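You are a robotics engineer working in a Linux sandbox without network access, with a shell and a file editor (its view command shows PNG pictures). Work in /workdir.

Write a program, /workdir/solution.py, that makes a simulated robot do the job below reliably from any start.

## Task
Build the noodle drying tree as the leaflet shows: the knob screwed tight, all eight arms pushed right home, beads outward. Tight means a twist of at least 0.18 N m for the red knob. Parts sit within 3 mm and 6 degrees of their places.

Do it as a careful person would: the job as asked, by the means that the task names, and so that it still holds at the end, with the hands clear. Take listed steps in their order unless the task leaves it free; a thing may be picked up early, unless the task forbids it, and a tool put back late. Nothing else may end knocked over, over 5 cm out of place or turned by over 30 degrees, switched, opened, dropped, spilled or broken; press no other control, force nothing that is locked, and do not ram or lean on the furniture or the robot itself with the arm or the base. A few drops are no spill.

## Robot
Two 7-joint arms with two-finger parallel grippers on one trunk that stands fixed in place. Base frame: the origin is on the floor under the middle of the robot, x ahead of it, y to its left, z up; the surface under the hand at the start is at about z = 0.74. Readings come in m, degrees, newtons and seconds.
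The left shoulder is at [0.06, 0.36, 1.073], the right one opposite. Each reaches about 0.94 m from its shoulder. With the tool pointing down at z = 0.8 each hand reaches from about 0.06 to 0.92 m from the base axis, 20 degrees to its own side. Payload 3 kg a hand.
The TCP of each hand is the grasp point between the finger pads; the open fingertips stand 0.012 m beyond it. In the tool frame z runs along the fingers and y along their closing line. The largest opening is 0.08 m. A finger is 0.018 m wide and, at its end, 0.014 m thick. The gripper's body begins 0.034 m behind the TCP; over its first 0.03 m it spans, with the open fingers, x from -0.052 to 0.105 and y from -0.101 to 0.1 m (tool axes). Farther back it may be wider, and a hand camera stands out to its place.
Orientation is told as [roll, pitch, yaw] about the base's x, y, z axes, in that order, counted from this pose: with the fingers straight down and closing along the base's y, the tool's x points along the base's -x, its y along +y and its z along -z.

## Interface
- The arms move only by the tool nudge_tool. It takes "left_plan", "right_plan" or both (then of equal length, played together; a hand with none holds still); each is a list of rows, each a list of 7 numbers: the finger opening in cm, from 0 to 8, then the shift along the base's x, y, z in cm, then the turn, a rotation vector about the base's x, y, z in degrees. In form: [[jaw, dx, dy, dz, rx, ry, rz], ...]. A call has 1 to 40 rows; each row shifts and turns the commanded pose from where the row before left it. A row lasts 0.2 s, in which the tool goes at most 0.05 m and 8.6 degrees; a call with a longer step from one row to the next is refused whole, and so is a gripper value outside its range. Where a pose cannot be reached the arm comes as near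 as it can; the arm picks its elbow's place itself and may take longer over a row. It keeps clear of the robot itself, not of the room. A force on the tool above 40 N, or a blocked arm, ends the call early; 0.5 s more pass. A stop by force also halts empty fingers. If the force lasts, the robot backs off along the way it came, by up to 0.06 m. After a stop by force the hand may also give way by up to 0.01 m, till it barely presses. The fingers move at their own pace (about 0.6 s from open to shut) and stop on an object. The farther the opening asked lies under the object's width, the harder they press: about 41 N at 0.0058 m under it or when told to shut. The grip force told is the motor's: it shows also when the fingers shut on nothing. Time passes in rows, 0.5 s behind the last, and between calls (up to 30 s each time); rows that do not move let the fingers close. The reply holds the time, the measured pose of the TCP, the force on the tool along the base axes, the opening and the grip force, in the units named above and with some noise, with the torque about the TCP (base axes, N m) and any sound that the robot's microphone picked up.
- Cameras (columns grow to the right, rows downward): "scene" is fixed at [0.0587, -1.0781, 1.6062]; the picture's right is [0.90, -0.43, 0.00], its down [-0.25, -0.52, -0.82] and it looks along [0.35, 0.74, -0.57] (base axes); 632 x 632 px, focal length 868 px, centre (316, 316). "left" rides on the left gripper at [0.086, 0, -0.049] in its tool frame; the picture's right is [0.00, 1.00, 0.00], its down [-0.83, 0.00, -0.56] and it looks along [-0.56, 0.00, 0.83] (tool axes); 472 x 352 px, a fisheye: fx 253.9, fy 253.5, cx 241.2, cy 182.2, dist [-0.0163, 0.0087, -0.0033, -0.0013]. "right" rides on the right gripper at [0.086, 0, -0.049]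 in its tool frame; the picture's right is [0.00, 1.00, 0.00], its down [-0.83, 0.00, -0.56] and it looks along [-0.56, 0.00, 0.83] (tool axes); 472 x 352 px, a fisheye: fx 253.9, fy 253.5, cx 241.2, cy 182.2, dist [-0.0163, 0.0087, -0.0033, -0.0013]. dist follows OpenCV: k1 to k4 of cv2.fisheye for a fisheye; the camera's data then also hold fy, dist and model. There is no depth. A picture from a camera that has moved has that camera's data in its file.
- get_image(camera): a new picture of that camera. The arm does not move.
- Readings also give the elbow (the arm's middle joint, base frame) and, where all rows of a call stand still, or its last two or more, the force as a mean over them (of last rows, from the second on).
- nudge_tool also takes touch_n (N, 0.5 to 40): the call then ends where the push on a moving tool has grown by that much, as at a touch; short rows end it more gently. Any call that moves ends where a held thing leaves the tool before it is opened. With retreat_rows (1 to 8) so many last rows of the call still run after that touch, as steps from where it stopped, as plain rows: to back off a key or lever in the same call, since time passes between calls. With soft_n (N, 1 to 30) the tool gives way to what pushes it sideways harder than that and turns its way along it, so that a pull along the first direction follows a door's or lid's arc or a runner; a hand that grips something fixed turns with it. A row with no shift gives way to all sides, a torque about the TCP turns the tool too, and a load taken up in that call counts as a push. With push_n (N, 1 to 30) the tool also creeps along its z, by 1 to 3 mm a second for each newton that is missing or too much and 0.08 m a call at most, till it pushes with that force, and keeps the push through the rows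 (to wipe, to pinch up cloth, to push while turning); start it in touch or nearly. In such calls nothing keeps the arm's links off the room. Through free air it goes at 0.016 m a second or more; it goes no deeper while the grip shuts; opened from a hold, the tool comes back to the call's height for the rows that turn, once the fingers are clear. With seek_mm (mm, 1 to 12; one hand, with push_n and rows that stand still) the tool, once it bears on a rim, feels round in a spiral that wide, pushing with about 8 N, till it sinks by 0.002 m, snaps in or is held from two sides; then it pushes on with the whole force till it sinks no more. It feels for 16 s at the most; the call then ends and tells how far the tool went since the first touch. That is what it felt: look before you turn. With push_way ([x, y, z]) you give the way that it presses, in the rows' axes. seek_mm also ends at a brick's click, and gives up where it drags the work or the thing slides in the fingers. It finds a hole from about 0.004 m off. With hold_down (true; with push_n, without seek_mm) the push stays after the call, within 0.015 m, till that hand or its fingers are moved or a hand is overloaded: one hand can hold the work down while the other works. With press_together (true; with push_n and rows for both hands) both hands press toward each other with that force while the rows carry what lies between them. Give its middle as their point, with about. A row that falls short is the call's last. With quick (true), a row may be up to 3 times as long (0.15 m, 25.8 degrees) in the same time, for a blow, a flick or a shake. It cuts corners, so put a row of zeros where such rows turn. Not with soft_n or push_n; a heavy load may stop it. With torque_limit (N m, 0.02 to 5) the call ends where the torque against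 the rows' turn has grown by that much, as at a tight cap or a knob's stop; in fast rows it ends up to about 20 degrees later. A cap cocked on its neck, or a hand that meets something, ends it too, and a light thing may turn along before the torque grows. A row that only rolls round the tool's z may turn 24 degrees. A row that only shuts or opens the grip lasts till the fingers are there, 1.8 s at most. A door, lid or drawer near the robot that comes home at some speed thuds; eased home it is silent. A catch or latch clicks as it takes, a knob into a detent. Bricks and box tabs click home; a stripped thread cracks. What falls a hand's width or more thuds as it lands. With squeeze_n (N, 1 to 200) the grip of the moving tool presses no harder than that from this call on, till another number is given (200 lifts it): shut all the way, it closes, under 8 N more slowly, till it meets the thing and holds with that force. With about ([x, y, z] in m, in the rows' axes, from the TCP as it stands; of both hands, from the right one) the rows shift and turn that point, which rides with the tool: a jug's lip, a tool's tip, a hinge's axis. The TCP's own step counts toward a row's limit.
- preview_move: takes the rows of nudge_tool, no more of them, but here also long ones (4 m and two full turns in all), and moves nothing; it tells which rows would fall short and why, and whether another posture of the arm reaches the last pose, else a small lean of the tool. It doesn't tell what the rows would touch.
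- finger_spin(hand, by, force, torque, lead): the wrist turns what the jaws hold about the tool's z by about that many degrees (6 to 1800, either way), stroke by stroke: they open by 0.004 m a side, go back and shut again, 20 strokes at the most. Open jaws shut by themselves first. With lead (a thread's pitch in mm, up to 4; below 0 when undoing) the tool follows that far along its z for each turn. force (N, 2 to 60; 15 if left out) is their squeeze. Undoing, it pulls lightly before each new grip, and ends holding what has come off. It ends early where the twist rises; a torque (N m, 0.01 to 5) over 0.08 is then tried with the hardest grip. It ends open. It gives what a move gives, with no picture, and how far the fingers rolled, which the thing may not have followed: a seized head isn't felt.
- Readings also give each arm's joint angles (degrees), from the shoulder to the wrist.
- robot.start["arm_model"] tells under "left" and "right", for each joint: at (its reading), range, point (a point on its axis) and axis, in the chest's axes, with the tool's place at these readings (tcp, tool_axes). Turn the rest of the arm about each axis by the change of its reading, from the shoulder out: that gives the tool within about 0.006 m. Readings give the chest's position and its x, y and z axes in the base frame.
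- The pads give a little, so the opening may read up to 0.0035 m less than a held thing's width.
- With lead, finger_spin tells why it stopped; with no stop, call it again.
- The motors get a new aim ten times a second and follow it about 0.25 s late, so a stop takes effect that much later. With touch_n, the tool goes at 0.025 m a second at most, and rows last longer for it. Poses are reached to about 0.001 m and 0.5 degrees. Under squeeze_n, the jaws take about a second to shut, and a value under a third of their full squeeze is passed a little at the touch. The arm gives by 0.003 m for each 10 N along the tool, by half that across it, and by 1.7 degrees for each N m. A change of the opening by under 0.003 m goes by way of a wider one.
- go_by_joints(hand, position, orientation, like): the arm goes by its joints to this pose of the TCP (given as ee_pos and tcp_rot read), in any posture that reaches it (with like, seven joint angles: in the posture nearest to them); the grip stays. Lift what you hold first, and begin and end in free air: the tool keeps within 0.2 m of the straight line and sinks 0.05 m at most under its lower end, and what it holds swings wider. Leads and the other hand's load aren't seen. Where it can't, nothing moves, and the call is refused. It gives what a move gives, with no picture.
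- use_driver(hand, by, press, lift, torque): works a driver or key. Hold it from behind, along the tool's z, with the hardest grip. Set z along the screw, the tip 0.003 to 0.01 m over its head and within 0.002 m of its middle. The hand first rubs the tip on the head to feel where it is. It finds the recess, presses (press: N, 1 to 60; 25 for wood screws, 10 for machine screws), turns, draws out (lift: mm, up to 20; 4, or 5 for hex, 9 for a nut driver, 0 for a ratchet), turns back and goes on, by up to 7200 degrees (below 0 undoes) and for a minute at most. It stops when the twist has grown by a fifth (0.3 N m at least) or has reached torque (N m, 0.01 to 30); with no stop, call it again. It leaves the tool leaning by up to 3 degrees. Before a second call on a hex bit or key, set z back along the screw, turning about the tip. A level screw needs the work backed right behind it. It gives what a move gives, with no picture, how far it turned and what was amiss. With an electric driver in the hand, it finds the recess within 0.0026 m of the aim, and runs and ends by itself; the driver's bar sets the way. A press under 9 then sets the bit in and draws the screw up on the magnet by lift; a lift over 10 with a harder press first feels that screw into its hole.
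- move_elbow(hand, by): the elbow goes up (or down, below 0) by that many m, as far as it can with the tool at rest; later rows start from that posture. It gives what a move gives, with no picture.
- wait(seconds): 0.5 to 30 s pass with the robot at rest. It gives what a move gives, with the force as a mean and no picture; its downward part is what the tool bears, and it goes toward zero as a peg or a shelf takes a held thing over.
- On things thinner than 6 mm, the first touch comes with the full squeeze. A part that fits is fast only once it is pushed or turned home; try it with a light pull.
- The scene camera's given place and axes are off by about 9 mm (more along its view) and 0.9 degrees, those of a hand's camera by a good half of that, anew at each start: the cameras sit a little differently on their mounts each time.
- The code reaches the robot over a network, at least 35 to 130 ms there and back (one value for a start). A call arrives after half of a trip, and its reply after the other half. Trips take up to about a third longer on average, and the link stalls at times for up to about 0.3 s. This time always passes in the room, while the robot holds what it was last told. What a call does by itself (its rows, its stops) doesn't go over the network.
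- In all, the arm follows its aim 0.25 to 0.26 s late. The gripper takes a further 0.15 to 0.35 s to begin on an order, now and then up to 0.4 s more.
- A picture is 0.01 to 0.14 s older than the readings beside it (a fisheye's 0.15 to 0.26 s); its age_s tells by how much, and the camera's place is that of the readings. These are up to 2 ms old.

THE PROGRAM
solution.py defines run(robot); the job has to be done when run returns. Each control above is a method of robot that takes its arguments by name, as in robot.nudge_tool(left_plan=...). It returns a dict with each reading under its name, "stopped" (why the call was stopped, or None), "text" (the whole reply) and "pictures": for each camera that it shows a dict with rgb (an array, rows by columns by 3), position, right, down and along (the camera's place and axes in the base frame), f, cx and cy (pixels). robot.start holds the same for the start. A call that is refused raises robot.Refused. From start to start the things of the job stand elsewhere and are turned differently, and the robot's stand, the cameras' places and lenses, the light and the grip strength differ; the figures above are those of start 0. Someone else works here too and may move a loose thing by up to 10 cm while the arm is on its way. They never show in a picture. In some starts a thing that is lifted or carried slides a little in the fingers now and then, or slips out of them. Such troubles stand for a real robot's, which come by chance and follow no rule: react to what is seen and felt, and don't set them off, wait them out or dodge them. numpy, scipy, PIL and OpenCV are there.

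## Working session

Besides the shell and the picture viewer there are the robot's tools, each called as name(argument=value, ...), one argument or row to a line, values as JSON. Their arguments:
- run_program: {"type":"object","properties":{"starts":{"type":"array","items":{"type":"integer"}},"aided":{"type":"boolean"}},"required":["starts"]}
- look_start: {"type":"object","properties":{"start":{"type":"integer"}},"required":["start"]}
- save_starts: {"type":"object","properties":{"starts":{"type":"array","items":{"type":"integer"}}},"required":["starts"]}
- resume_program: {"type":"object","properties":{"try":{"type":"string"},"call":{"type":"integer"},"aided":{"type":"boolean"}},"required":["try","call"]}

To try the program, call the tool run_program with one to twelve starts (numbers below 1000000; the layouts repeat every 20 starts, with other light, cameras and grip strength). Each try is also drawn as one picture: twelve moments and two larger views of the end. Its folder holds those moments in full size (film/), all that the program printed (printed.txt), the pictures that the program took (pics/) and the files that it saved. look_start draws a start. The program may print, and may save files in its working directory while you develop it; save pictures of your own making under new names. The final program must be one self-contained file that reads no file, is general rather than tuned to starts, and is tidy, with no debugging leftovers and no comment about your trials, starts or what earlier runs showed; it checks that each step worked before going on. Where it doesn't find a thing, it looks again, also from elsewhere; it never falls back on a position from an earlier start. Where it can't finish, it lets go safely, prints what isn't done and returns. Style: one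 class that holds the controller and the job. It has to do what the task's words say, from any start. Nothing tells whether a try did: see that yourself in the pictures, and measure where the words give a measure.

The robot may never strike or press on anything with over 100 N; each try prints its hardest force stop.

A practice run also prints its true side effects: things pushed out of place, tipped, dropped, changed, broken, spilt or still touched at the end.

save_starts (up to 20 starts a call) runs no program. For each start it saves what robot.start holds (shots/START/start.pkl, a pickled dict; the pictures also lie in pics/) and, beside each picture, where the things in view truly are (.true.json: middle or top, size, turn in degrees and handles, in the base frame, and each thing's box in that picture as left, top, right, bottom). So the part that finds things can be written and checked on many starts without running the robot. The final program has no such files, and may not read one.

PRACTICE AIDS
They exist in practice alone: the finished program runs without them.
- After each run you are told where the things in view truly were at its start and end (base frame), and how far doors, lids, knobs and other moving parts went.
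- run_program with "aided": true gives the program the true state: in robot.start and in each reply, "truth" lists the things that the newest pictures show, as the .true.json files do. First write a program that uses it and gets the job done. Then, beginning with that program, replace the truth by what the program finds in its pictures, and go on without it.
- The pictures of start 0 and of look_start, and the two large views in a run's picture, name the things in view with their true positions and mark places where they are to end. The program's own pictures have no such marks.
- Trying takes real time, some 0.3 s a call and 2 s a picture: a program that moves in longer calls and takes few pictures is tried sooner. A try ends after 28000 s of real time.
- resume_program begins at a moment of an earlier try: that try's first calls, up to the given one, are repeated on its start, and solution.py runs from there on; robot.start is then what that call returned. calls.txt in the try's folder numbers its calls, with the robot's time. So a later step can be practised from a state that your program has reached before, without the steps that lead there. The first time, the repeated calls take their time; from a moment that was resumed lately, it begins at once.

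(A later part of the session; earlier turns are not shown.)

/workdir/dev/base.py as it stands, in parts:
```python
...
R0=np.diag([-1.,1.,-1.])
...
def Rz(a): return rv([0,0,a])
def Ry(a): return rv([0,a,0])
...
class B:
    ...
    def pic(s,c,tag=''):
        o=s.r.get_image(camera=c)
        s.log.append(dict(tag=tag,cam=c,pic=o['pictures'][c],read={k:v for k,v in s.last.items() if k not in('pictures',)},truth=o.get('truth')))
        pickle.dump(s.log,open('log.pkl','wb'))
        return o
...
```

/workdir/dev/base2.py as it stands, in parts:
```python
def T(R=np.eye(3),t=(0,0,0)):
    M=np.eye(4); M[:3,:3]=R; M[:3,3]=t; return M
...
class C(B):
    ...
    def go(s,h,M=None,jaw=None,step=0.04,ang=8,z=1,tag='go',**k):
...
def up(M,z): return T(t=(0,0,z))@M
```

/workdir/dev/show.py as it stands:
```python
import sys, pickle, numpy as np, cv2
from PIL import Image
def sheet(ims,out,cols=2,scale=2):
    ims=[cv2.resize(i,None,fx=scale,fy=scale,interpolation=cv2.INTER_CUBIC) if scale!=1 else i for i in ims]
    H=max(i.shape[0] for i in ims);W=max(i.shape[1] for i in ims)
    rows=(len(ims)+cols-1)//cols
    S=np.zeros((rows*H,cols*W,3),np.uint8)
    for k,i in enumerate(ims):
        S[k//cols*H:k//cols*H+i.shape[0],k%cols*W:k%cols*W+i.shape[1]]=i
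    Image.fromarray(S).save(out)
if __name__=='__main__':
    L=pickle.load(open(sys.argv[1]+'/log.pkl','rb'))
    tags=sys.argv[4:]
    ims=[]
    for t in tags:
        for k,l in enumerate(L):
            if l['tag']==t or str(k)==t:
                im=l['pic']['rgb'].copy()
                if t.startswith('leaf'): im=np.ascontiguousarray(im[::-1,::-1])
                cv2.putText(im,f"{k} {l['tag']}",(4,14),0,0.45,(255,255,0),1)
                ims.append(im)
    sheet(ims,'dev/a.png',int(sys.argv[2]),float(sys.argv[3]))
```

```bash
cd /workdir && cut -c1-200 runs/013_start0/printed.txt; cat dev/cam.py dev/eng.py dev/t3.py
```

```text
385 go r p[0.5962, -0.1265, 0.965] e[ 0.5 -0.5 -0.9][0.1 0.1 0. ] F[-0.25, 0.48, -0.82] T[-0.03, -0.05, 0.05] w0.0089 g40.7  
    arm-hub 17.2 hub 5.8 2 arm [0.587, -0.116, 0.963] 90 [0.952, 0.973]
387 go r p[0.5914, -0.1198, 0.9656] e[ 0.6 -0.1 -0.3][0.1 0.1 0. ] F[-0.04, 0.06, -0.56] T[-0.04, -0.01, 0.03] w0.0089 g41.3  
    arm-hub 15.6 hub -0.7 0 arm [0.583, -0.109, 0.963] 90 [0.953, 0.974]
389 go l p[0.4633, 0.0438, 1.0149] e[ 0.8 -0.5 -2.1][0.1 0.2 0. ] F[-0.3, 0.0, 0.0] T[0.0, -0.03, 0.01] w0.0 g29.5  
392 go l p[0.4922, 0.0054, 0.9679] e[-1.   0.5  0.9][0.1 0.2 0. ] F[-1.1, -0.1, -0.2] T[0.02, 0.03, 0.01] w0.0 g29.4  
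393 go l p[0.4983, -0.0023, 0.9668] e[-1.1  0.7 -0.2][0.1 0.2 0. ] F[-0.5, -0.1, -1.2] T[0.02, 0.02, 0.01] w0.0 g29.8  
    arm-hub 14.2 hub 0.8 0 arm [0.583, -0.109, 0.963] 90 [0.953, 0.973]
395 both r p[0.5915, -0.1207, 0.9658] e[ 0.7 -1.  -0.1][ 0.  -0.  -0.1] F[2.27, -3.33, -0.2] T[-0.06, -0.03, 0.0] w0.0089 g40.8  
[-2.53, 3.53, 0.28]  the tool's z of: [60.0, -300.0]
right joints allow a turn about the tool's z of: [60.0, -320.0]
chest position: [0.0001, 0.0002, 1.073]
chest axes: [[1.0, 0.0, 0.0], [0.0, 1.0, 0.0], [0.0, 0.0, 1.0]]
    arm-hub 13.6 hub 1.4 0 arm [0.583, -0.109, 0.963] 90 [0.953, 0.974]
396 both r p[0.5911, -0.1206, 0.966] e[ 0.3 -0.9  0.1][-0.1 -0.1 -0.2] F[4.8, -6.62, -1.17] T[-0.04, -0.03, 0.02] w0.0089 g40.5  
[-4.86, 6.85, 0.96] 
398 both r p[0.5911, -0.1207, 0.9661] e[ 0.3 -1.   0.2][-0.2 -0.1 -0.4] F[7.19, -9.14, -1.94] T[-0.11, -0.07, -0.01] w0.0089 g41.4  
[-7.96, 9.37, 2.52] 
    arm-hub 13.6 hub 1.4 0 arm [0.583, -0.109, 0.964] 90 [0.953, 0.974]
399 both r p[0.591, -0.1208, 0.9663] e[ 0.2 -1.1  0.4][-0.3 -0.3 -0.5] F[9.91, -11.96, -2.55] T[-0.13, -0.13, -0.02] w0.0089 g41.3  
[-10.2, 12.83, 1.08] 
400 both r p[0.5908, -0.1205, 0.9664] e[ 0.  -0.8  0.5][-0.3 -0.4 -0.6] F[12.21, -15.05, -2.72] T[-0.12, -0.15, -0.02] w0.0089 g41.1  
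[-12.95, 15.75, 4.27] 
    arm-hub 13.6 hub 0.8 0 arm [0.582, -0.109, 0.964] 89 [0.953, 0.975]
402 both r p[0.5912, -0.1206, 0.9663] e[ 0.4 -0.9  0.4][-0.3 -0.4 -0.7] F[13.95, -18.07, -2.15] T[-0.12, -0.07, -0.01] w0.0089 g40.8  
[-15.17, 19.41, 3.85] 
403 both r p[0.5908, -0.1202, 0.9674] e[ 0.  -0.5  1.5][-0.3 -0.5 -0.8] F[15.92, -20.68, -3.05] T[-0.09, -0.08, -0.03] w0.0089 g40.9  
[-18.26, 22.76, 6.64] 
    arm-hub 13.6 hub 1.4 0 arm [0.583, -0.109, 0.965] 88 [0.952, 0.977]
405 both r p[0.5898, -0.1189, 0.9678] e[-1.   0.8  1.9][-0.3 -0.5 -1. ] F[17.43, -20.94, -2.71] T[-0.1, -0.07, -0.07] w0.0089 g41.0  
[-19.82, 23.64, 7.45] 
406 both r p[0.5875, -0.1163, 0.9676] e[-3.3  3.4  1.7][-0.3 -0.6 -0.9] F[16.82, -20.2, -1.99] T[-0.11, -0.08, -0.11] w0.0088 g41.3  
[-18.64, 21.99, 7.79] 
    arm-hub 13.8 hub 5.6 2 arm [0.585, -0.113, 0.963] 89 [0.952, 0.974]
    arm-hub 13.8 hub 5.6 2 arm [0.585, -0.113, 0.963] 89 [0.952, 0.974]
412 both r p[0.5907, -0.1195, 0.966] e[-0.1  0.2  0.1][ 0.2  0.3 -0.1] F[-0.1, -0.1, 1.0] T[0.05, 0.05, -0.03] w0.0088 g41.4  
    arm-hub 17.8 hub 5.8 2 arm [0.588, -0.116, 0.961] 91 [0.951, 0.972]
414 go l p[0.4819, 0.0197, 0.9673] e[ 0.2 -0.7 -0.3][0. 0. 0.] F[0.4, -0.1, 1.2] T[-0.01, -0.01, 0.02] w0.0 g30.2  
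    arm-hub 17.2 hub 5.8 2 arm [0.587, -0.116, 0.961] 91 [0.951, 0.972]
417 go r p[0.5903, -0.1191, 0.9661] e[-0.4  0.4  0.1][-0.  -0.1  0.1] F[0.03, 0.1, 0.24] T[0.01, 0.01, -0.01] w0.0222 g0.1  
    arm-hub 20.0 hub -0.7 0 arm [0.585, -0.113, 0.96] 93 [0.946, 0.973]
419 go r p[0.5911, -0.1185, 1.0154] e[ 0.4  1.  -0.6][-0.  -0.1  0.1] F[0.8, 0.0, -1.4] T[0.0, -0.02, 0.0] w0.0222 g0.2  
    arm-hub 20.0 hub -0.7 0 arm [0.585, -0.113, 0.96] 93 [0.946, 0.973]
430 wait r p[0.591, -0.1184, 1.0153] e[ 0.3  1.1 -0.7][-0.  -0.1  0.1] F[-0.02, 0.12, -0.03] T[0.0, 0.02, -0.02] w0.0222 g0.1  
    arm-hub 20.0 hub -0.7 0 arm [0.585, -0.113, 0.96] 93 [0.946, 0.973]
import numpy as np, cv2, pickle
from scipy.spatial.transform import Rotation as Rot
from base import *
class Cam:
    def __init__(s,pic,off=np.zeros(6)):
        s.rgb=pic['rgb']; s.pic=pic
        A=np.stack([pic['right'],pic['down'],pic['along']],1).astype(float)
        u,_,v=np.linalg.svd(A); s.A0=u@v; s.c0=np.array(pic['position'],float)
        s.f=np.array([pic['f'],pic.get('fy',pic['f'])]); s.pp=np.array([pic['cx'],pic['cy']]); s.k=pic.get('dist')
        s.set(off)
    def set(s,off):
        s.c=s.c0+s.A0@off[:3]; s.A=s.A0@Rot.from_rotvec(off[3:6]).as_matrix(); return s
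    def proj(s,P):
        q=(np.asarray(P,float)-s.c)@s.A
        if s.k is None: return q[...,:2]/q[...,2:]*s.f+s.pp
        r=np.linalg.norm(q[...,:2],axis=-1)+1e-12; t=np.arctan2(r,q[...,2]); t2=t*t
        td=t*(1+t2*(s.k[0]+t2*(s.k[1]+t2*(s.k[2]+t2*s.k[3]))))
        return q[...,:2]*(td/r)[...,None]*s.f+s.pp
    def ray(s,uv):
        m=(np.asarray(uv,float)-s.pp)/s.f
        if s.k is None: d=np.concatenate([m,np.ones_like(m[...,:1])],-1); d/=np.linalg.norm(d,axis=-1,keepdims=True); return d@s.A.T
        td=np.linalg.norm(m,axis=-1)+1e-12; t=td.copy()
        for _ in range(6):
            t2=t*t; t=td/(1+t2*(s.k[0]+t2*(s.k[1]+t2*(s.k[2]+t2*s.k[3]))))
        return np.concatenate([m*(np.sin(t)/td)[...,None],np.cos(t)[...,None]],-1)@s.A.T
    def hit(s,uv,z):
        d=s.ray(uv); return s.c+d*((z-s.c[2])/d[...,2])[...,None]
    def ortho(s,o,ex,ey,w,h,res):
        X,Y=np.meshgrid((np.arange(int(w/res))+.5)*res-w/2,(np.arange(int(h/res))+.5)*res-h/2)
        uv=s.proj(np.array(o)+X[...,None]*np.array(ex)+Y[...,None]*np.array(ey)).astype(np.float32)
        return cv2.remap(s.rgb,uv[...,0],uv[...,1],cv2.INTER_CUBIC)
from cam import *
from scipy.optimize import least_squares
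from scipy.ndimage import gaussian_filter1d
from scipy.spatial import cKDTree
CH={'green':(-.3,1,-.7),'wood':(1,0,-1),'red':(1,-1,0),'dark':(-.33,-.34,-.33),'light':(.33,.34,.33),'brown':(-.2,-.4,-.4)}
def unit(v): return v/np.linalg.norm(v,axis=-1,keepdims=True)
class Prism:
    def __init__(s,prof,sides,ch):
        s.prof=np.array(prof,float); s.sides=sides; s.ch=ch
        z,r=s.prof.T
        a=(np.arange(sides)+.5)*2*np.pi/sides; k=1/np.cos(np.pi/sides) if sides==4 else 1
        V=np.stack([np.outer(r*k,np.cos(a)),np.outer(r*k,np.sin(a)),np.repeat(z[:,None],sides,1)],-1)
        m=a+np.pi/sides; dz,dr=np.diff(z),np.diff(r)
        F=unit(np.stack([np.outer(dz,np.cos(m)),np.outer(dz,np.sin(m)),np.repeat(-dr[:,None],sides,1)],-1))
        cap=np.zeros((1,sides,3)); cap[...,2]=1
        G=np.concatenate([-cap,F,cap])
        turn=np.arctan2(np.r_[-1,-dr,1],np.r_[0,dz,0]); cv=np.diff(turn)>1e-6
        A=[V[cv],V[:-1][dz>0]]; Bq=[np.roll(V,-1,1)[cv],V[1:][dz>0]]
        n1=[G[:-1][cv],F[dz>0]]; n2=[G[1:][cv],np.roll(F,1,1)[dz>0]]
        s.A,s.B,s.n1,s.n2=[np.concatenate([y.reshape(-1,3) for y in x]) for x in (A,Bq,n1,n2)]
    def contour(s,eye,gap):
        v=eye-s.A; d1=(v*s.n1).sum(1); d2=(v*s.n2).sum(1); k=d1*d2<0
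        A,Bq=s.A[k],s.B[k]; N=unit(abs(d2[k,None])*s.n1[k]+abs(d1[k,None])*s.n2[k])
        n=np.maximum(1,np.round(np.linalg.norm(Bq-A,axis=1)/gap)).astype(int)
        i=np.repeat(np.arange(len(n)),n); t=(np.arange(n.sum())-np.repeat(np.cumsum(n)-n,n)+.5)/n[i]
        return A[i]+t[:,None]*(Bq-A)[i],unit(Bq-A)[i],N[i]
    def inside(s,P):
        r=abs(P[...,:2]).max(-1) if s.sides==4 else np.hypot(P[...,0],P[...,1])
        return r<np.interp(P[...,2],s.prof[:,0],s.prof[:,1],left=-1,right=-1)
class Ball:
    def __init__(s,z,r,ch): s.c=np.array([0,0,z]); s.r=r; s.ch=ch
    def contour(s,eye,gap):
        v=eye-s.c; d=np.linalg.norm(v); v/=d; e1=unit(np.cross(v,[.1,.2,1])); e2=np.cross(v,e1)
        a=np.linspace(0,2*np.pi,int(6.3*s.r/gap),endpoint=False)[:,None]; e=np.cos(a)*e1+np.sin(a)*e2
        N=v*s.r/d+e*np.sqrt(1-(s.r/d)**2)
        return s.c+s.r*N,np.cross(v,e),N
    def inside(s,P): return np.linalg.norm(P-s.c,axis=-1)<s.r
class Mouth:
    def __init__(s,c,n,e,r,sides,ch='dark'):
        s.c,s.n,s.ch=np.array(c,float),np.array(n,float),ch; e=np.array(e,float); f=np.cross(s.n,e)
        if sides==4:
            t=np.linspace(-.8,.8,9)[:,None]; D=[e,f,-e,-f]
            s.N=np.repeat(D,9,0); s.T=np.cross(s.n,s.N); s.P=s.c+r*(s.N+np.tile(t,(4,1))*s.T)
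        else:
            a=np.linspace(0,2*np.pi,sides,endpoint=False)[:,None]; s.N=np.cos(a)*e+np.sin(a)*f; s.T=np.cross(s.n,s.N); s.P=s.c+r*s.N
    def contour(s,eye,gap):
        k=slice(None) if unit(eye-s.c)@s.n>.35 else slice(0)
        return s.P[k],s.T[k],s.N[k]
    def inside(s,P): return np.zeros(P.shape[:-1],bool)
def outline(parts,R,t,cam,gap=0.002):
    eye=R.T@(cam.c-t); out=[]
    for j,p in enumerate(parts):
        P,T,N=p.contour(eye,gap)
        if not len(P): continue
        d=unit(eye-P); own=isinstance(p,Mouth)
        st=np.arange(0.005,0.1,0.002) if own else np.arange(-0.1,0.1,0.002)
        Q=(P+N*0.0006)[:,None]+d[:,None]*st[:,None]
        hid=np.zeros(len(P),bool)
        for q in parts:
            ins=q.inside(Q)
            hid|=(ins if q.ch==p.ch else ins[:,st>0]).any(1)
        k=~hid; out.append((P[k],T[k],N[k],np.full(k.sum(),j)))
    P,T,N,J=[np.concatenate(x) for x in zip(*out)]
    W=P@R.T+t; uv=cam.proj(W); tg=unit(cam.proj(W+1e-4*T@R.T)-uv); n=np.stack([tg[:,1],-tg[:,0]],1)
    n*=np.sign(((cam.proj(W+1e-4*N@R.T)-uv)*n).sum(1))[:,None]
    h,w=cam.rgb.shape[:2]; k=(uv>3).all(1)&(uv<[w-4,h-4]).all(1)&(np.linalg.norm(uv-cam.pp,axis=1)<268)
    return P[k],uv[k],n[k],J[k]
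def edges(cam,uv,n,w,rng):
    st=np.arange(-rng-2,rng+2.01,.5); tg=np.stack([-n[:,1],n[:,0]],1); im=cam.rgb.astype(np.float32); pr=0
    for o in (-1,0,1):
        q=((uv+o*tg)[:,None]+n[:,None]*st[:,None]).astype(np.float32)
        pr=pr+(cv2.remap(im,q[...,0],q[...,1],cv2.INTER_LINEAR,borderMode=cv2.BORDER_REPLICATE)*w[:,None]).sum(-1)/3
    g=-gaussian_filter1d(pr,1.5,axis=1,order=1)*2
    i=g[:,3:-3].argmax(1)+3; r=np.arange(len(i)); a,b,c=g[r,i-1],g[r,i],g[r,i+1]
    ok=(b>2)&(b>=a)&(b>=c)
    o=st[i]+.25*(a-c)/np.minimum(a-2*b+c,-1e-6)
    return uv+n*o[:,None],ok,b
def draw(cam,parts,R,t,half=80,sc=4,found=None):
    P,uv,n,J=outline(parts,R,t,cam)
    c=((uv.max(0)+uv.min(0))/2).astype(int); half=int(max((uv.max(0)-uv.min(0)).max()/2+10,30))
    im=cv2.getRectSubPix(cam.rgb,(2*half+1,2*half+1),(float(c[0]),float(c[1]))); im=(255*(im/255)**.7).astype(np.uint8)
    sc=470/(2*half+1); im=cv2.resize(im,(470,470),interpolation=cv2.INTER_CUBIC)
    for q in uv: cv2.circle(im,tuple(np.round(((q-c+half+.5)*sc-.5)*8).astype(int).tolist()),8,(255,255,0),-1,cv2.LINE_AA,3)
    return im
import sys; sys.path.insert(0,'dev')
from eng import *
from show import sheet
L=pickle.load(open('runs/003_start0/log.pkl','rb'))
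A0=unit(np.array([[0,1,0],[-.8274,0,-.5616],[-.5616,0,.8274]])).T
def mk(l,src):
    c=Cam(l['pic']); h=l['cam']
    if src=='tcp':
        R=rpy(l['read'][h+'_tcp_rot']); c.c0=np.array(l['read'][h+'_ee_pos'])+R@CAM; c.A0=R@A0
    return c
def hub(d):
    return [Prism([(0,d['R']),(d['h'],d['R']),(d['h']+1e-6,d['r']),(d['H'],d['r'])],64,'green'),Mouth([0,0,d['H']],[0,0,1],[1,0,0],d['sq'],4)]
def foot(d):
    return [Prism([(0,d['fR']),(d['fh']-d['fc'],d['fR']),(d['fh'],d['fR']-d['fc'])],96,'light'),Prism([(0.019,d['so']),(d['sH'],d['so'])],4,'brown'),Mouth([0,0,d['sH']],[0,0,1],[1,0,0],d['si'],4)]
D0=dict(R=.038,h=.024,r=.018,H=.038,sq=.008,fR=.085,fh=.02,fc=.002,so=.0215,sH=.055,si=.0125,hx=.52,hy=-.394,ha=np.radians(91),fx=.531,fy=-.043,fa=np.radians(174),z=.74,**{f'm{i}':0. for i in range(6)})
def solve(D,free,items,rngs,setm):
    D=dict(D)
    for rng in rngs:
        obs=[]
        for cam,mod,pose in items:
            setm(cam,D); parts=mod(D); R,t=pose(D); P,uv,n,J=outline(parts,R,t,cam)
            q,ok,b=edges(cam,uv,n,np.array([CH[parts[j].ch] for j in J]),rng); obs.append((q[ok],n[ok],J[ok]))
        def res(x,nn=None):
            E={**D,**dict(zip(free,x))}; o=[]
            for (cam,mod,pose),(q,n,J) in zip(items,obs):
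                setm(cam,E); P,uv,m,K=outline(mod(E),*pose(E),cam)
                i=cKDTree(np.c_[uv,m*10,K*100]).query(np.c_[q,n*10,J*100])[1]
                o.append(((q-uv[i])*m[i]).sum(1))
            return np.concatenate(o)
        x=np.array([D[k] for k in free]); r=res(x)
        Jm=np.stack([np.clip((res(x+2e-5*e)-r)/2e-5,-8000,8000) for e in np.eye(len(x))],1)
        dx=np.zeros(len(x))
        for _ in range(20):
            e=r+Jm@dx; w=1/(1+(e/max(.4,rng/5))**2); H=Jm.T@(Jm*w[:,None])+np.eye(len(x))*1e4; dx=-np.linalg.solve(H,Jm.T@(w*r))
        D.update(zip(free,x+dx)); e=r+Jm@dx
    print('n',len(e),'med',np.median(abs(e)).round(3),{k:round(float(D[k]*1000),2) for k in free})
    return D
setm=lambda c,D:c.set(np.array([D[f'm{i}'] for i in range(6)]))
hp=lambda D:(Rz(np.degrees(D['ha'])),np.array([D['hx'],D['hy'],D['z']])); fp=lambda D:(Rz(np.degrees(D['fa'])),np.array([D['fx'],D['fy'],D['z']]))
if __name__=='__main__':
  for src in ('tcp','cam'):
    items=[(mk(L[i],src),hub,hp) for i in range(7)]+[(mk(L[i],src),foot,fp) for i in (9,10,11)]
    base=['hx','hy','ha','fx','fy','fa']+[f'm{i}' for i in range(6)]
    D=solve(D0,base,items,[14,10,6],setm)
    D=solve(D,list(D0),items,[5,3,2,2],setm)
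  pickle.dump(D,open('dev/D.pkl','wb'))
  sheet([draw(c,m(D),*p(D)) for c,m,p in [items[i] for i in (0,5,6,8)]],'dev/a.png',4,1)
```

```bash
cd /workdir && python3 - <<'EOF'
import pickle,json,glob,numpy as np
s=pickle.load(open('shots/0/start.pkl','rb'))
print([k for k in s])
print(s['arm_model']['left']); print(s['arm_model']['right']['tcp'],s['arm_model']['right']['tool_axes'])
sz={}
for i in range(20):
    for f in glob.glob(f'shots/{i}/**/*.true.json',recursive=True):
        d=json.load(open(f)); d=d if isinstance(d,list) else d.get('things',d)
        for x in d: sz.setdefault(x['name'],set()).add(tuple(np.round(x['size'],3).tolist()))
for k,v in sz.items(): print(k,len(v),list(v)[:3])
print(f, d[0])
for i in (0,5,11): 
    s=pickle.load(open(f'shots/{i}/start.pkl','rb')); print(s['chest position'],s['chest axes'],s['left_joint angles'],s['right_joint angles'])
EOF
cat dev/mont.py | head -30; grep -n "joints allow" -r runs/*/printed.txt | head -3
```

```text
['stopped', 'text', 'time_s', 'left_ee_pos', 'left_tcp_rot', 'left_contact_force', 'left_wrist_torque', 'left_grip_width', 'left_gripper_force', 'left_joint angles', 'left_elbow', 'right_ee_pos', 'right_tcp_rot', 'right_contact_force', 'right_wrist_torque', 'right_grip_width', 'right_gripper_force', 'right_joint angles', 'right_elbow', 'chest position', 'chest axes', 'pictures', 'arm_model']
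{'at': [18.37, -10.42, 5.81, 132.13, 1.23, 58.25, 23.43], 'range': [[-164.0, 164.0], [-99.0, 99.0], [-164.0, 164.0], [6.0, 174.0], [-164.0, 164.0], [-33.0, 179.0], [-209.0, 119.0]], 'point': [[0.06, 0.36, 0.0], [0.06, 0.36, 0.0], [0.0058, 0.378, 0.3108], [0.0798, 0.3446, 0.3256], [0.4184, 0.1958, 0.1936], [0.4184, 0.1958, 0.1936], [0.4992, 0.1608, 0.0866]], 'axis': [[0.0, 0.0, -1.0], [0.3152, 0.949, 0.0], [0.1716, -0.057, -0.9835], [0.4081, 0.9127, 0.0183], [-0.7801, 0.3383, 0.5264], [0.3979, 0.9174, 0.0001], [0.0001, -0.0001, 1.0]], 'slides': [False, False, False, False, False, False, False], 'tcp': [0.4992, 0.1609, -0.0134], 'tool_axes': [[-1.0, 0.0004, 0.0001], [0.0004, 1.0, 0.0001], [-0.0001, 0.0001, -1.0]]}
[0.562, -0.2796, -0.0341] [[-1.0, 0.0002, -0.0001], [0.0002, 1.0, 0.0], [0.0001, 0.0, -1.0]]
marble foot 1 [(0.17, 0.17, 0.055)]
square post 1 [(0.024, 0.024, 0.231)]
green hub 1 [(0.076, 0.076, 0.038)]
drying arm 1 [(0.017, 0.017, 0.138)]
red knob 1 [(0.032, 0.032, 0.034)]
notched rest 1 [(0.16, 0.09, 0.023)]
leaflet 1 [(0.42, 0.193, 0.265)]
mixing basin 1 [(0.2, 0.19, 0.086)]
semolina box 1 [(0.11, 0.06, 0.16)]
shots/19/pics/000_left.true.json {'name': 'marble foot', 'centre': [0.514, -0.116, 0.767], 'size': [0.17, 0.17, 0.055], 'yaw': 149.0, 'tilt': 0, 'foot_top_z': [0.74, 0.795], 'box': [0, -7, 123, 138]}
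[0.0001, 0.0002, 1.073] [[1.0, -0.0002, 0.0], [0.0002, 1.0, 0.0], [0.0, 0.0, 1.0]] [18.4, -10.4, 5.8, 132.1, 1.2, 58.2, 23.4] [4.4, -4.6, 4.7, 129.0, 0.5, 55.6, 8.8]
[-0.0001, -0.0, 1.073] [[1.0, -0.0002, 0.0], [0.0002, 1.0, 0.0], [0.0, 0.0, 1.0]] [5.9, -14.7, 7.9, 131.6, 2.2, 63.0, 12.5] [12.9, 9.2, 5.6, 106.9, -1.0, 64.0, 18.9]
[0.0, 0.0, 1.073] [[1.0, -0.0002, 0.0], [0.0002, 1.0, 0.0], [0.0, 0.0, 1.0]] [0.3, -15.6, 4.8, 135.7, 1.5, 59.8, 4.2] [20.9, -6.8, 5.6, 130.5, 0.8, 56.3, 26.0]
import pickle, numpy as np, cv2, sys
from PIL import Image
for g in range(0,20,6):
    ims=[]
    for i in range(g,min(g+6,20)):
        s=pickle.load(open(f'shots/{i}/start.pkl','rb'))
        im=s['pictures']['scene']['rgb'].copy()
        cv2.putText(im,str(i),(10,30),0,1,(255,255,0),2)
        ims.append(im)
    while len(ims)<6: ims.append(np.zeros_like(ims[0]))
    Image.fromarray(np.vstack([np.hstack(ims[:3]),np.hstack(ims[3:])])).save(f'dev/m{g}.png')
runs/002_start0/printed.txt:7:dict_keys(['stopped', 'text', 'time_s', 'left_ee_pos', 'left_tcp_rot', 'left_contact_force', 'left_wrist_torque', 'left_grip_width', 'left_gripper_force', 'left_joint angles', 'left_elbow', 'right_ee_pos', 'right_tcp_rot', 'right_contact_force', 'right_wrist_torque', 'right_grip_width', 'right_gripper_force', 'right_joint angles', 'right_elbow', "right joints allow a turn about the tool's z of", 'chest position', 'chest axes', 'truth', 'pictures'])
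runs/002_start0/printed.txt:25:right joints allow a turn about the tool's z of: [120.0, -260.0]
runs/013_start0/printed.txt:11:right joints allow a turn about the tool's z of: [60.0, -320.0]
```

```bash
cd /workdir && python3 - <<'EOF'
import pickle,glob,numpy as np
np.set_printoptions(linewidth=200,suppress=True,precision=2)
for f in sorted(glob.glob('runs/0*/log.pkl'))[1:10]:
    L=pickle.load(open(f,'rb')); print(f); last=None
    for l in L:
        h=l['cam']
        if h=='scene': continue
        r=l['read']; q=np.array(r[h+'_joint angles'])
        if last is not None and abs(q-last).max()<25: continue
        last=q
        print('  ',h[0],np.array(r[h+'_ee_pos']),np.round(r[h+'_tcp_rot']),np.round(q),np.array(r[h+'_elbow']))
EOF
```

```text
runs/003_start0/log.pkl
   r [ 0.53 -0.39  0.83] [0. 0. 0.] [ -3.  14.  -1. 143.   1.  22.  -5.] [ 0.22 -0.37  1.36]
   r [ 0.52 -0.4   0.83] [  0.  -0. -60.] [  7.  15. -11. 144.   8.  22.  49.] [ 0.22 -0.36  1.35]
   r [ 0.52 -0.39  0.83] [-0.  0. 60.] [-13.  14.   8. 144.  -6.  22. -59.] [ 0.21 -0.38  1.36]
   r [ 0.52 -0.39  0.83] [  0.  -0. 120.] [ -25.   14.   19.  145.  -12.   22. -115.] [ 0.21 -0.4   1.36]
   r [ 0.51 -0.39  0.83] [   0.    0. -180.] [ -36.   15.   29.  145.  -20.   22. -170.] [ 0.21 -0.41  1.36]
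   r [ 0.56 -0.38  0.81] [ 0. 30. 22.] [-21.  33.  23. 114. -24.  66.  -4.] [ 0.29 -0.41  1.3 ]
   r [ 0.49 -0.39  0.83] [  0. -25.  -0.] [ 16.  17. -28. 160. -33. -23.  23.] [ 0.23 -0.35  1.36]
   r [ 0.65 -0.41  0.82] [  0. -10.  -0.] [-32.  32.  24. 123. -31.  20.  17.] [ 0.27 -0.45  1.3 ]
   r [ 0.64 -0.41  0.82] [ -0. -10.  90.] [-58.  47.  52. 116. -40.  41. -73.] [ 0.26 -0.55  1.25]
   r [ 0.55 -0.04  0.86] [-0. 10.  0.] [-12.  37.  46. 112. -26.  53.  49.] [ 0.3  -0.35  1.29]
   r [ 0.54 -0.03  0.87] [ 0. 10. 60.] [-12.  40.  52. 110. -41.  61.   2.] [ 0.31 -0.34  1.28]
   r [ 0.52 -0.03  0.86] [  0.  10. 120.] [-19.  41.  60. 118. -57.  56. -45.] [ 0.31 -0.37  1.28]
   r [ 0.34 -0.27  0.83] [  0.  10. 116.] [-106.   12.  115.  170.  -59.   24.  -50.] [ 0.12 -0.41  1.39]
   r [ 0.36 -0.27  0.83] [ 0. 10. 26.] [-101.    6.  115.  164.  -15.   29.    2.] [ 0.13 -0.37  1.39]
   l [0.57 0.23 0.84] [  0.  10. -96.] [ 15.  19.   0. 130. -18.  33. -65.] [0.24 0.31 1.34]
   l [0.57 0.24 0.84] [ 0. 10. -6.] [ 20.  22.  -7. 124.   6.  44.   3.] [0.24 0.3  1.33]
   l [0.57 0.25 0.84] [-0. 10. 60.] [ 25.  20. -14. 129.  25.  36.  51.] [0.24 0.3  1.34]
   l [0.58 0.14 0.79] [ 0.  0. -6.] [ 28.  30.  -5. 123.   5.  27.  14.] [0.27 0.26 1.3 ]
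   l [0.6  0.33 0.79] [ -0.  -0. -45.] [  1.  27.   2. 129.  -2.  24. -41.] [0.28 0.36 1.32]
   l [ 0.54 -0.04  0.86] [-0. 10.  0.] [ 31.  33.   8. 102.   3.  53.  36.] [0.26 0.23 1.3 ]
   l [ 0.54 -0.06  0.86] [  0.  10. -60.] [ 29.  36.  14.  98. -14.  58. -10.] [0.27 0.22 1.28]
   l [ 0.52 -0.06  0.86] [   0.   10. -120.] [ 24.  32.  22. 108. -29.  48. -57.] [0.26 0.24 1.3 ]
runs/004_start0/log.pkl
   l [0.55 0.11 1.03] [  0. -56. -90.] [  34.    1.  -20.  131.   72.   59. -123.] [0.15 0.34 1.39]
   r [ 0.55 -0.08  0.95] [ 0. -0. 90.] [  3.  13.  27. 123.  -8.  46. -55.] [ 0.2  -0.32  1.37]
runs/005_start0/log.pkl
   l [0.57 0.25 0.78] [  0.  22. -96.] [ 16.  29.  -0. 126. -40.  35. -45.] [0.28 0.3  1.31]
   l [ 0.53 -0.04  0.91] [ -0. -68. -96.] [  -6.   30.   37.  121.   84.   46. -143.] [0.28 0.33 1.31]
runs/006_start0/log.pkl
   l [0.57 0.25 0.82] [ -0.  22. -96.] [ 16.  24.   1. 128. -37.  39. -48.] [0.25 0.3  1.33]
   l [ 0.53 -0.04  0.91] [  0. -68. -96.] [  -4.   30.   35.  121.   85.   47. -143.] [0.28 0.33 1.31]
runs/007_start0/log.pkl
   r [ 0.52 -0.39  0.84] [0. 0. 0.] [ -3.  11.  -1. 145.   1.  24.  -5.] [ 0.21 -0.37  1.37]
   r [ 0.52 -0.39  1.06] [0. 0. 0.] [ -2. -14.  -2. 136.  -0.  58.  -4.] [ 0.07 -0.36  1.4 ]
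   r [ 0.53 -0.04  1.04] [ 0. -0. -7.] [ 14.   5.  20. 117.  -2.  58.  42.] [ 0.16 -0.31  1.38]
   r [ 0.64 -0.41  0.82] [ 0.  0. -0.] [ -6.  29.   1. 120.  -1.  32.  -4.] [ 0.28 -0.38  1.31]
   r [ 0.64 -0.41  1.04] [ 0.  0. -0.] [ -6.   8.   1. 113.  -0.  60.  -4.] [ 0.19 -0.37  1.38]
   r [ 0.53 -0.04  1.02] [ 0.  0. -0.] [ 15.   6.  19. 118.  -2.  56.  36.] [ 0.16 -0.3   1.38]
runs/008_start0/log.pkl
runs/009_start0/log.pkl
   r [ 0.53 -0.04  1.07] [ -0.  -0. -22.] [ 20.   4.  14. 114.  -2.  62.  57.] [ 0.15 -0.3   1.38]
runs/010_start0/log.pkl
   r [ 0.38 -0.32  0.79] [ 0. 20. 26.] [ 12.  11.  -4. 156. -10.  33.  -9.] [ 0.2  -0.34  1.37]
   r [ 0.38 -0.32  1.06] [ 0. 20. 26.] [ 13. -27.  -3. 144.  -7.  82. -13.] [-0.01 -0.38  1.39]
   r [ 0.61 -0.14  0.97] [  0.  20. -52.] [ 15.  18.   2. 110.  21.  61.  57.] [ 0.23 -0.31  1.35]
runs/011_start0/log.pkl
   r [ 0.59 -0.12  0.97] [  0.  20. -52.] [ 17.  16.   3. 113.  22.  59.  59.] [ 0.22 -0.3   1.35]
```

```bash
mkdir -p /workdir/src && cd /workdir && cat > dev/e12.py <<'EOF'
def run(robot):
    b=C(robot)
    if robot.start['left_ee_pos'][0]==0.4993:
        h='right'
        for tgt,R in [([.05,-.16,.963],Rz(180)@Ry(20)@R0),([.05,0,.963],Rz(179)@Ry(20)@R0),([.05,0,.963],R0),([.05,-.16,.963],R0),([.05,-.1,.78],R0),([.05,-.3,.78],R0),([.05,-.36,.963],R0),([.05,-.25,1.1],R0),([.05,0,1.1],R0)]:
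            A=b.cmd[h]; mid=np.array([.4,tgt[1],tgt[2]])
            w=Rot.from_matrix(R@A[:3,:3].T).as_rotvec(degrees=True)
            if abs(w[2])>150 and w[2]<0: w=w*(1-360/np.linalg.norm(w))
            rows=[[8,*((mid-A[:3,3])*100/3),*(w/3)]]*3+[[8,-1,0,0,0,0,0]]*35
            t=time.time(); o=robot.preview_move(right_plan=[[float(x) for x in r] for r in rows]); print(tgt,round(time.time()-t,2),{k:v for k,v in o.items() if k!='text'})
    for h,s in (('left',1),('right',-1)):
        b.go(h,up(b.cmd[h],1.11-b.cmd[h][2,3]),z=0)
    for x in (.62,.36):
        for h,s in (('left',1),('right',-1)):
            b.go(h,T(Ry(25)@R0,[x,s*.27,1.11]),z=2)
        for h in ('left','right'): b.pic(h,'survey')
    b.pic('scene','scene')
EOF
cat dev/base.py dev/base2.py dev/e12.py > solution.py
```

```text
(no output)
```

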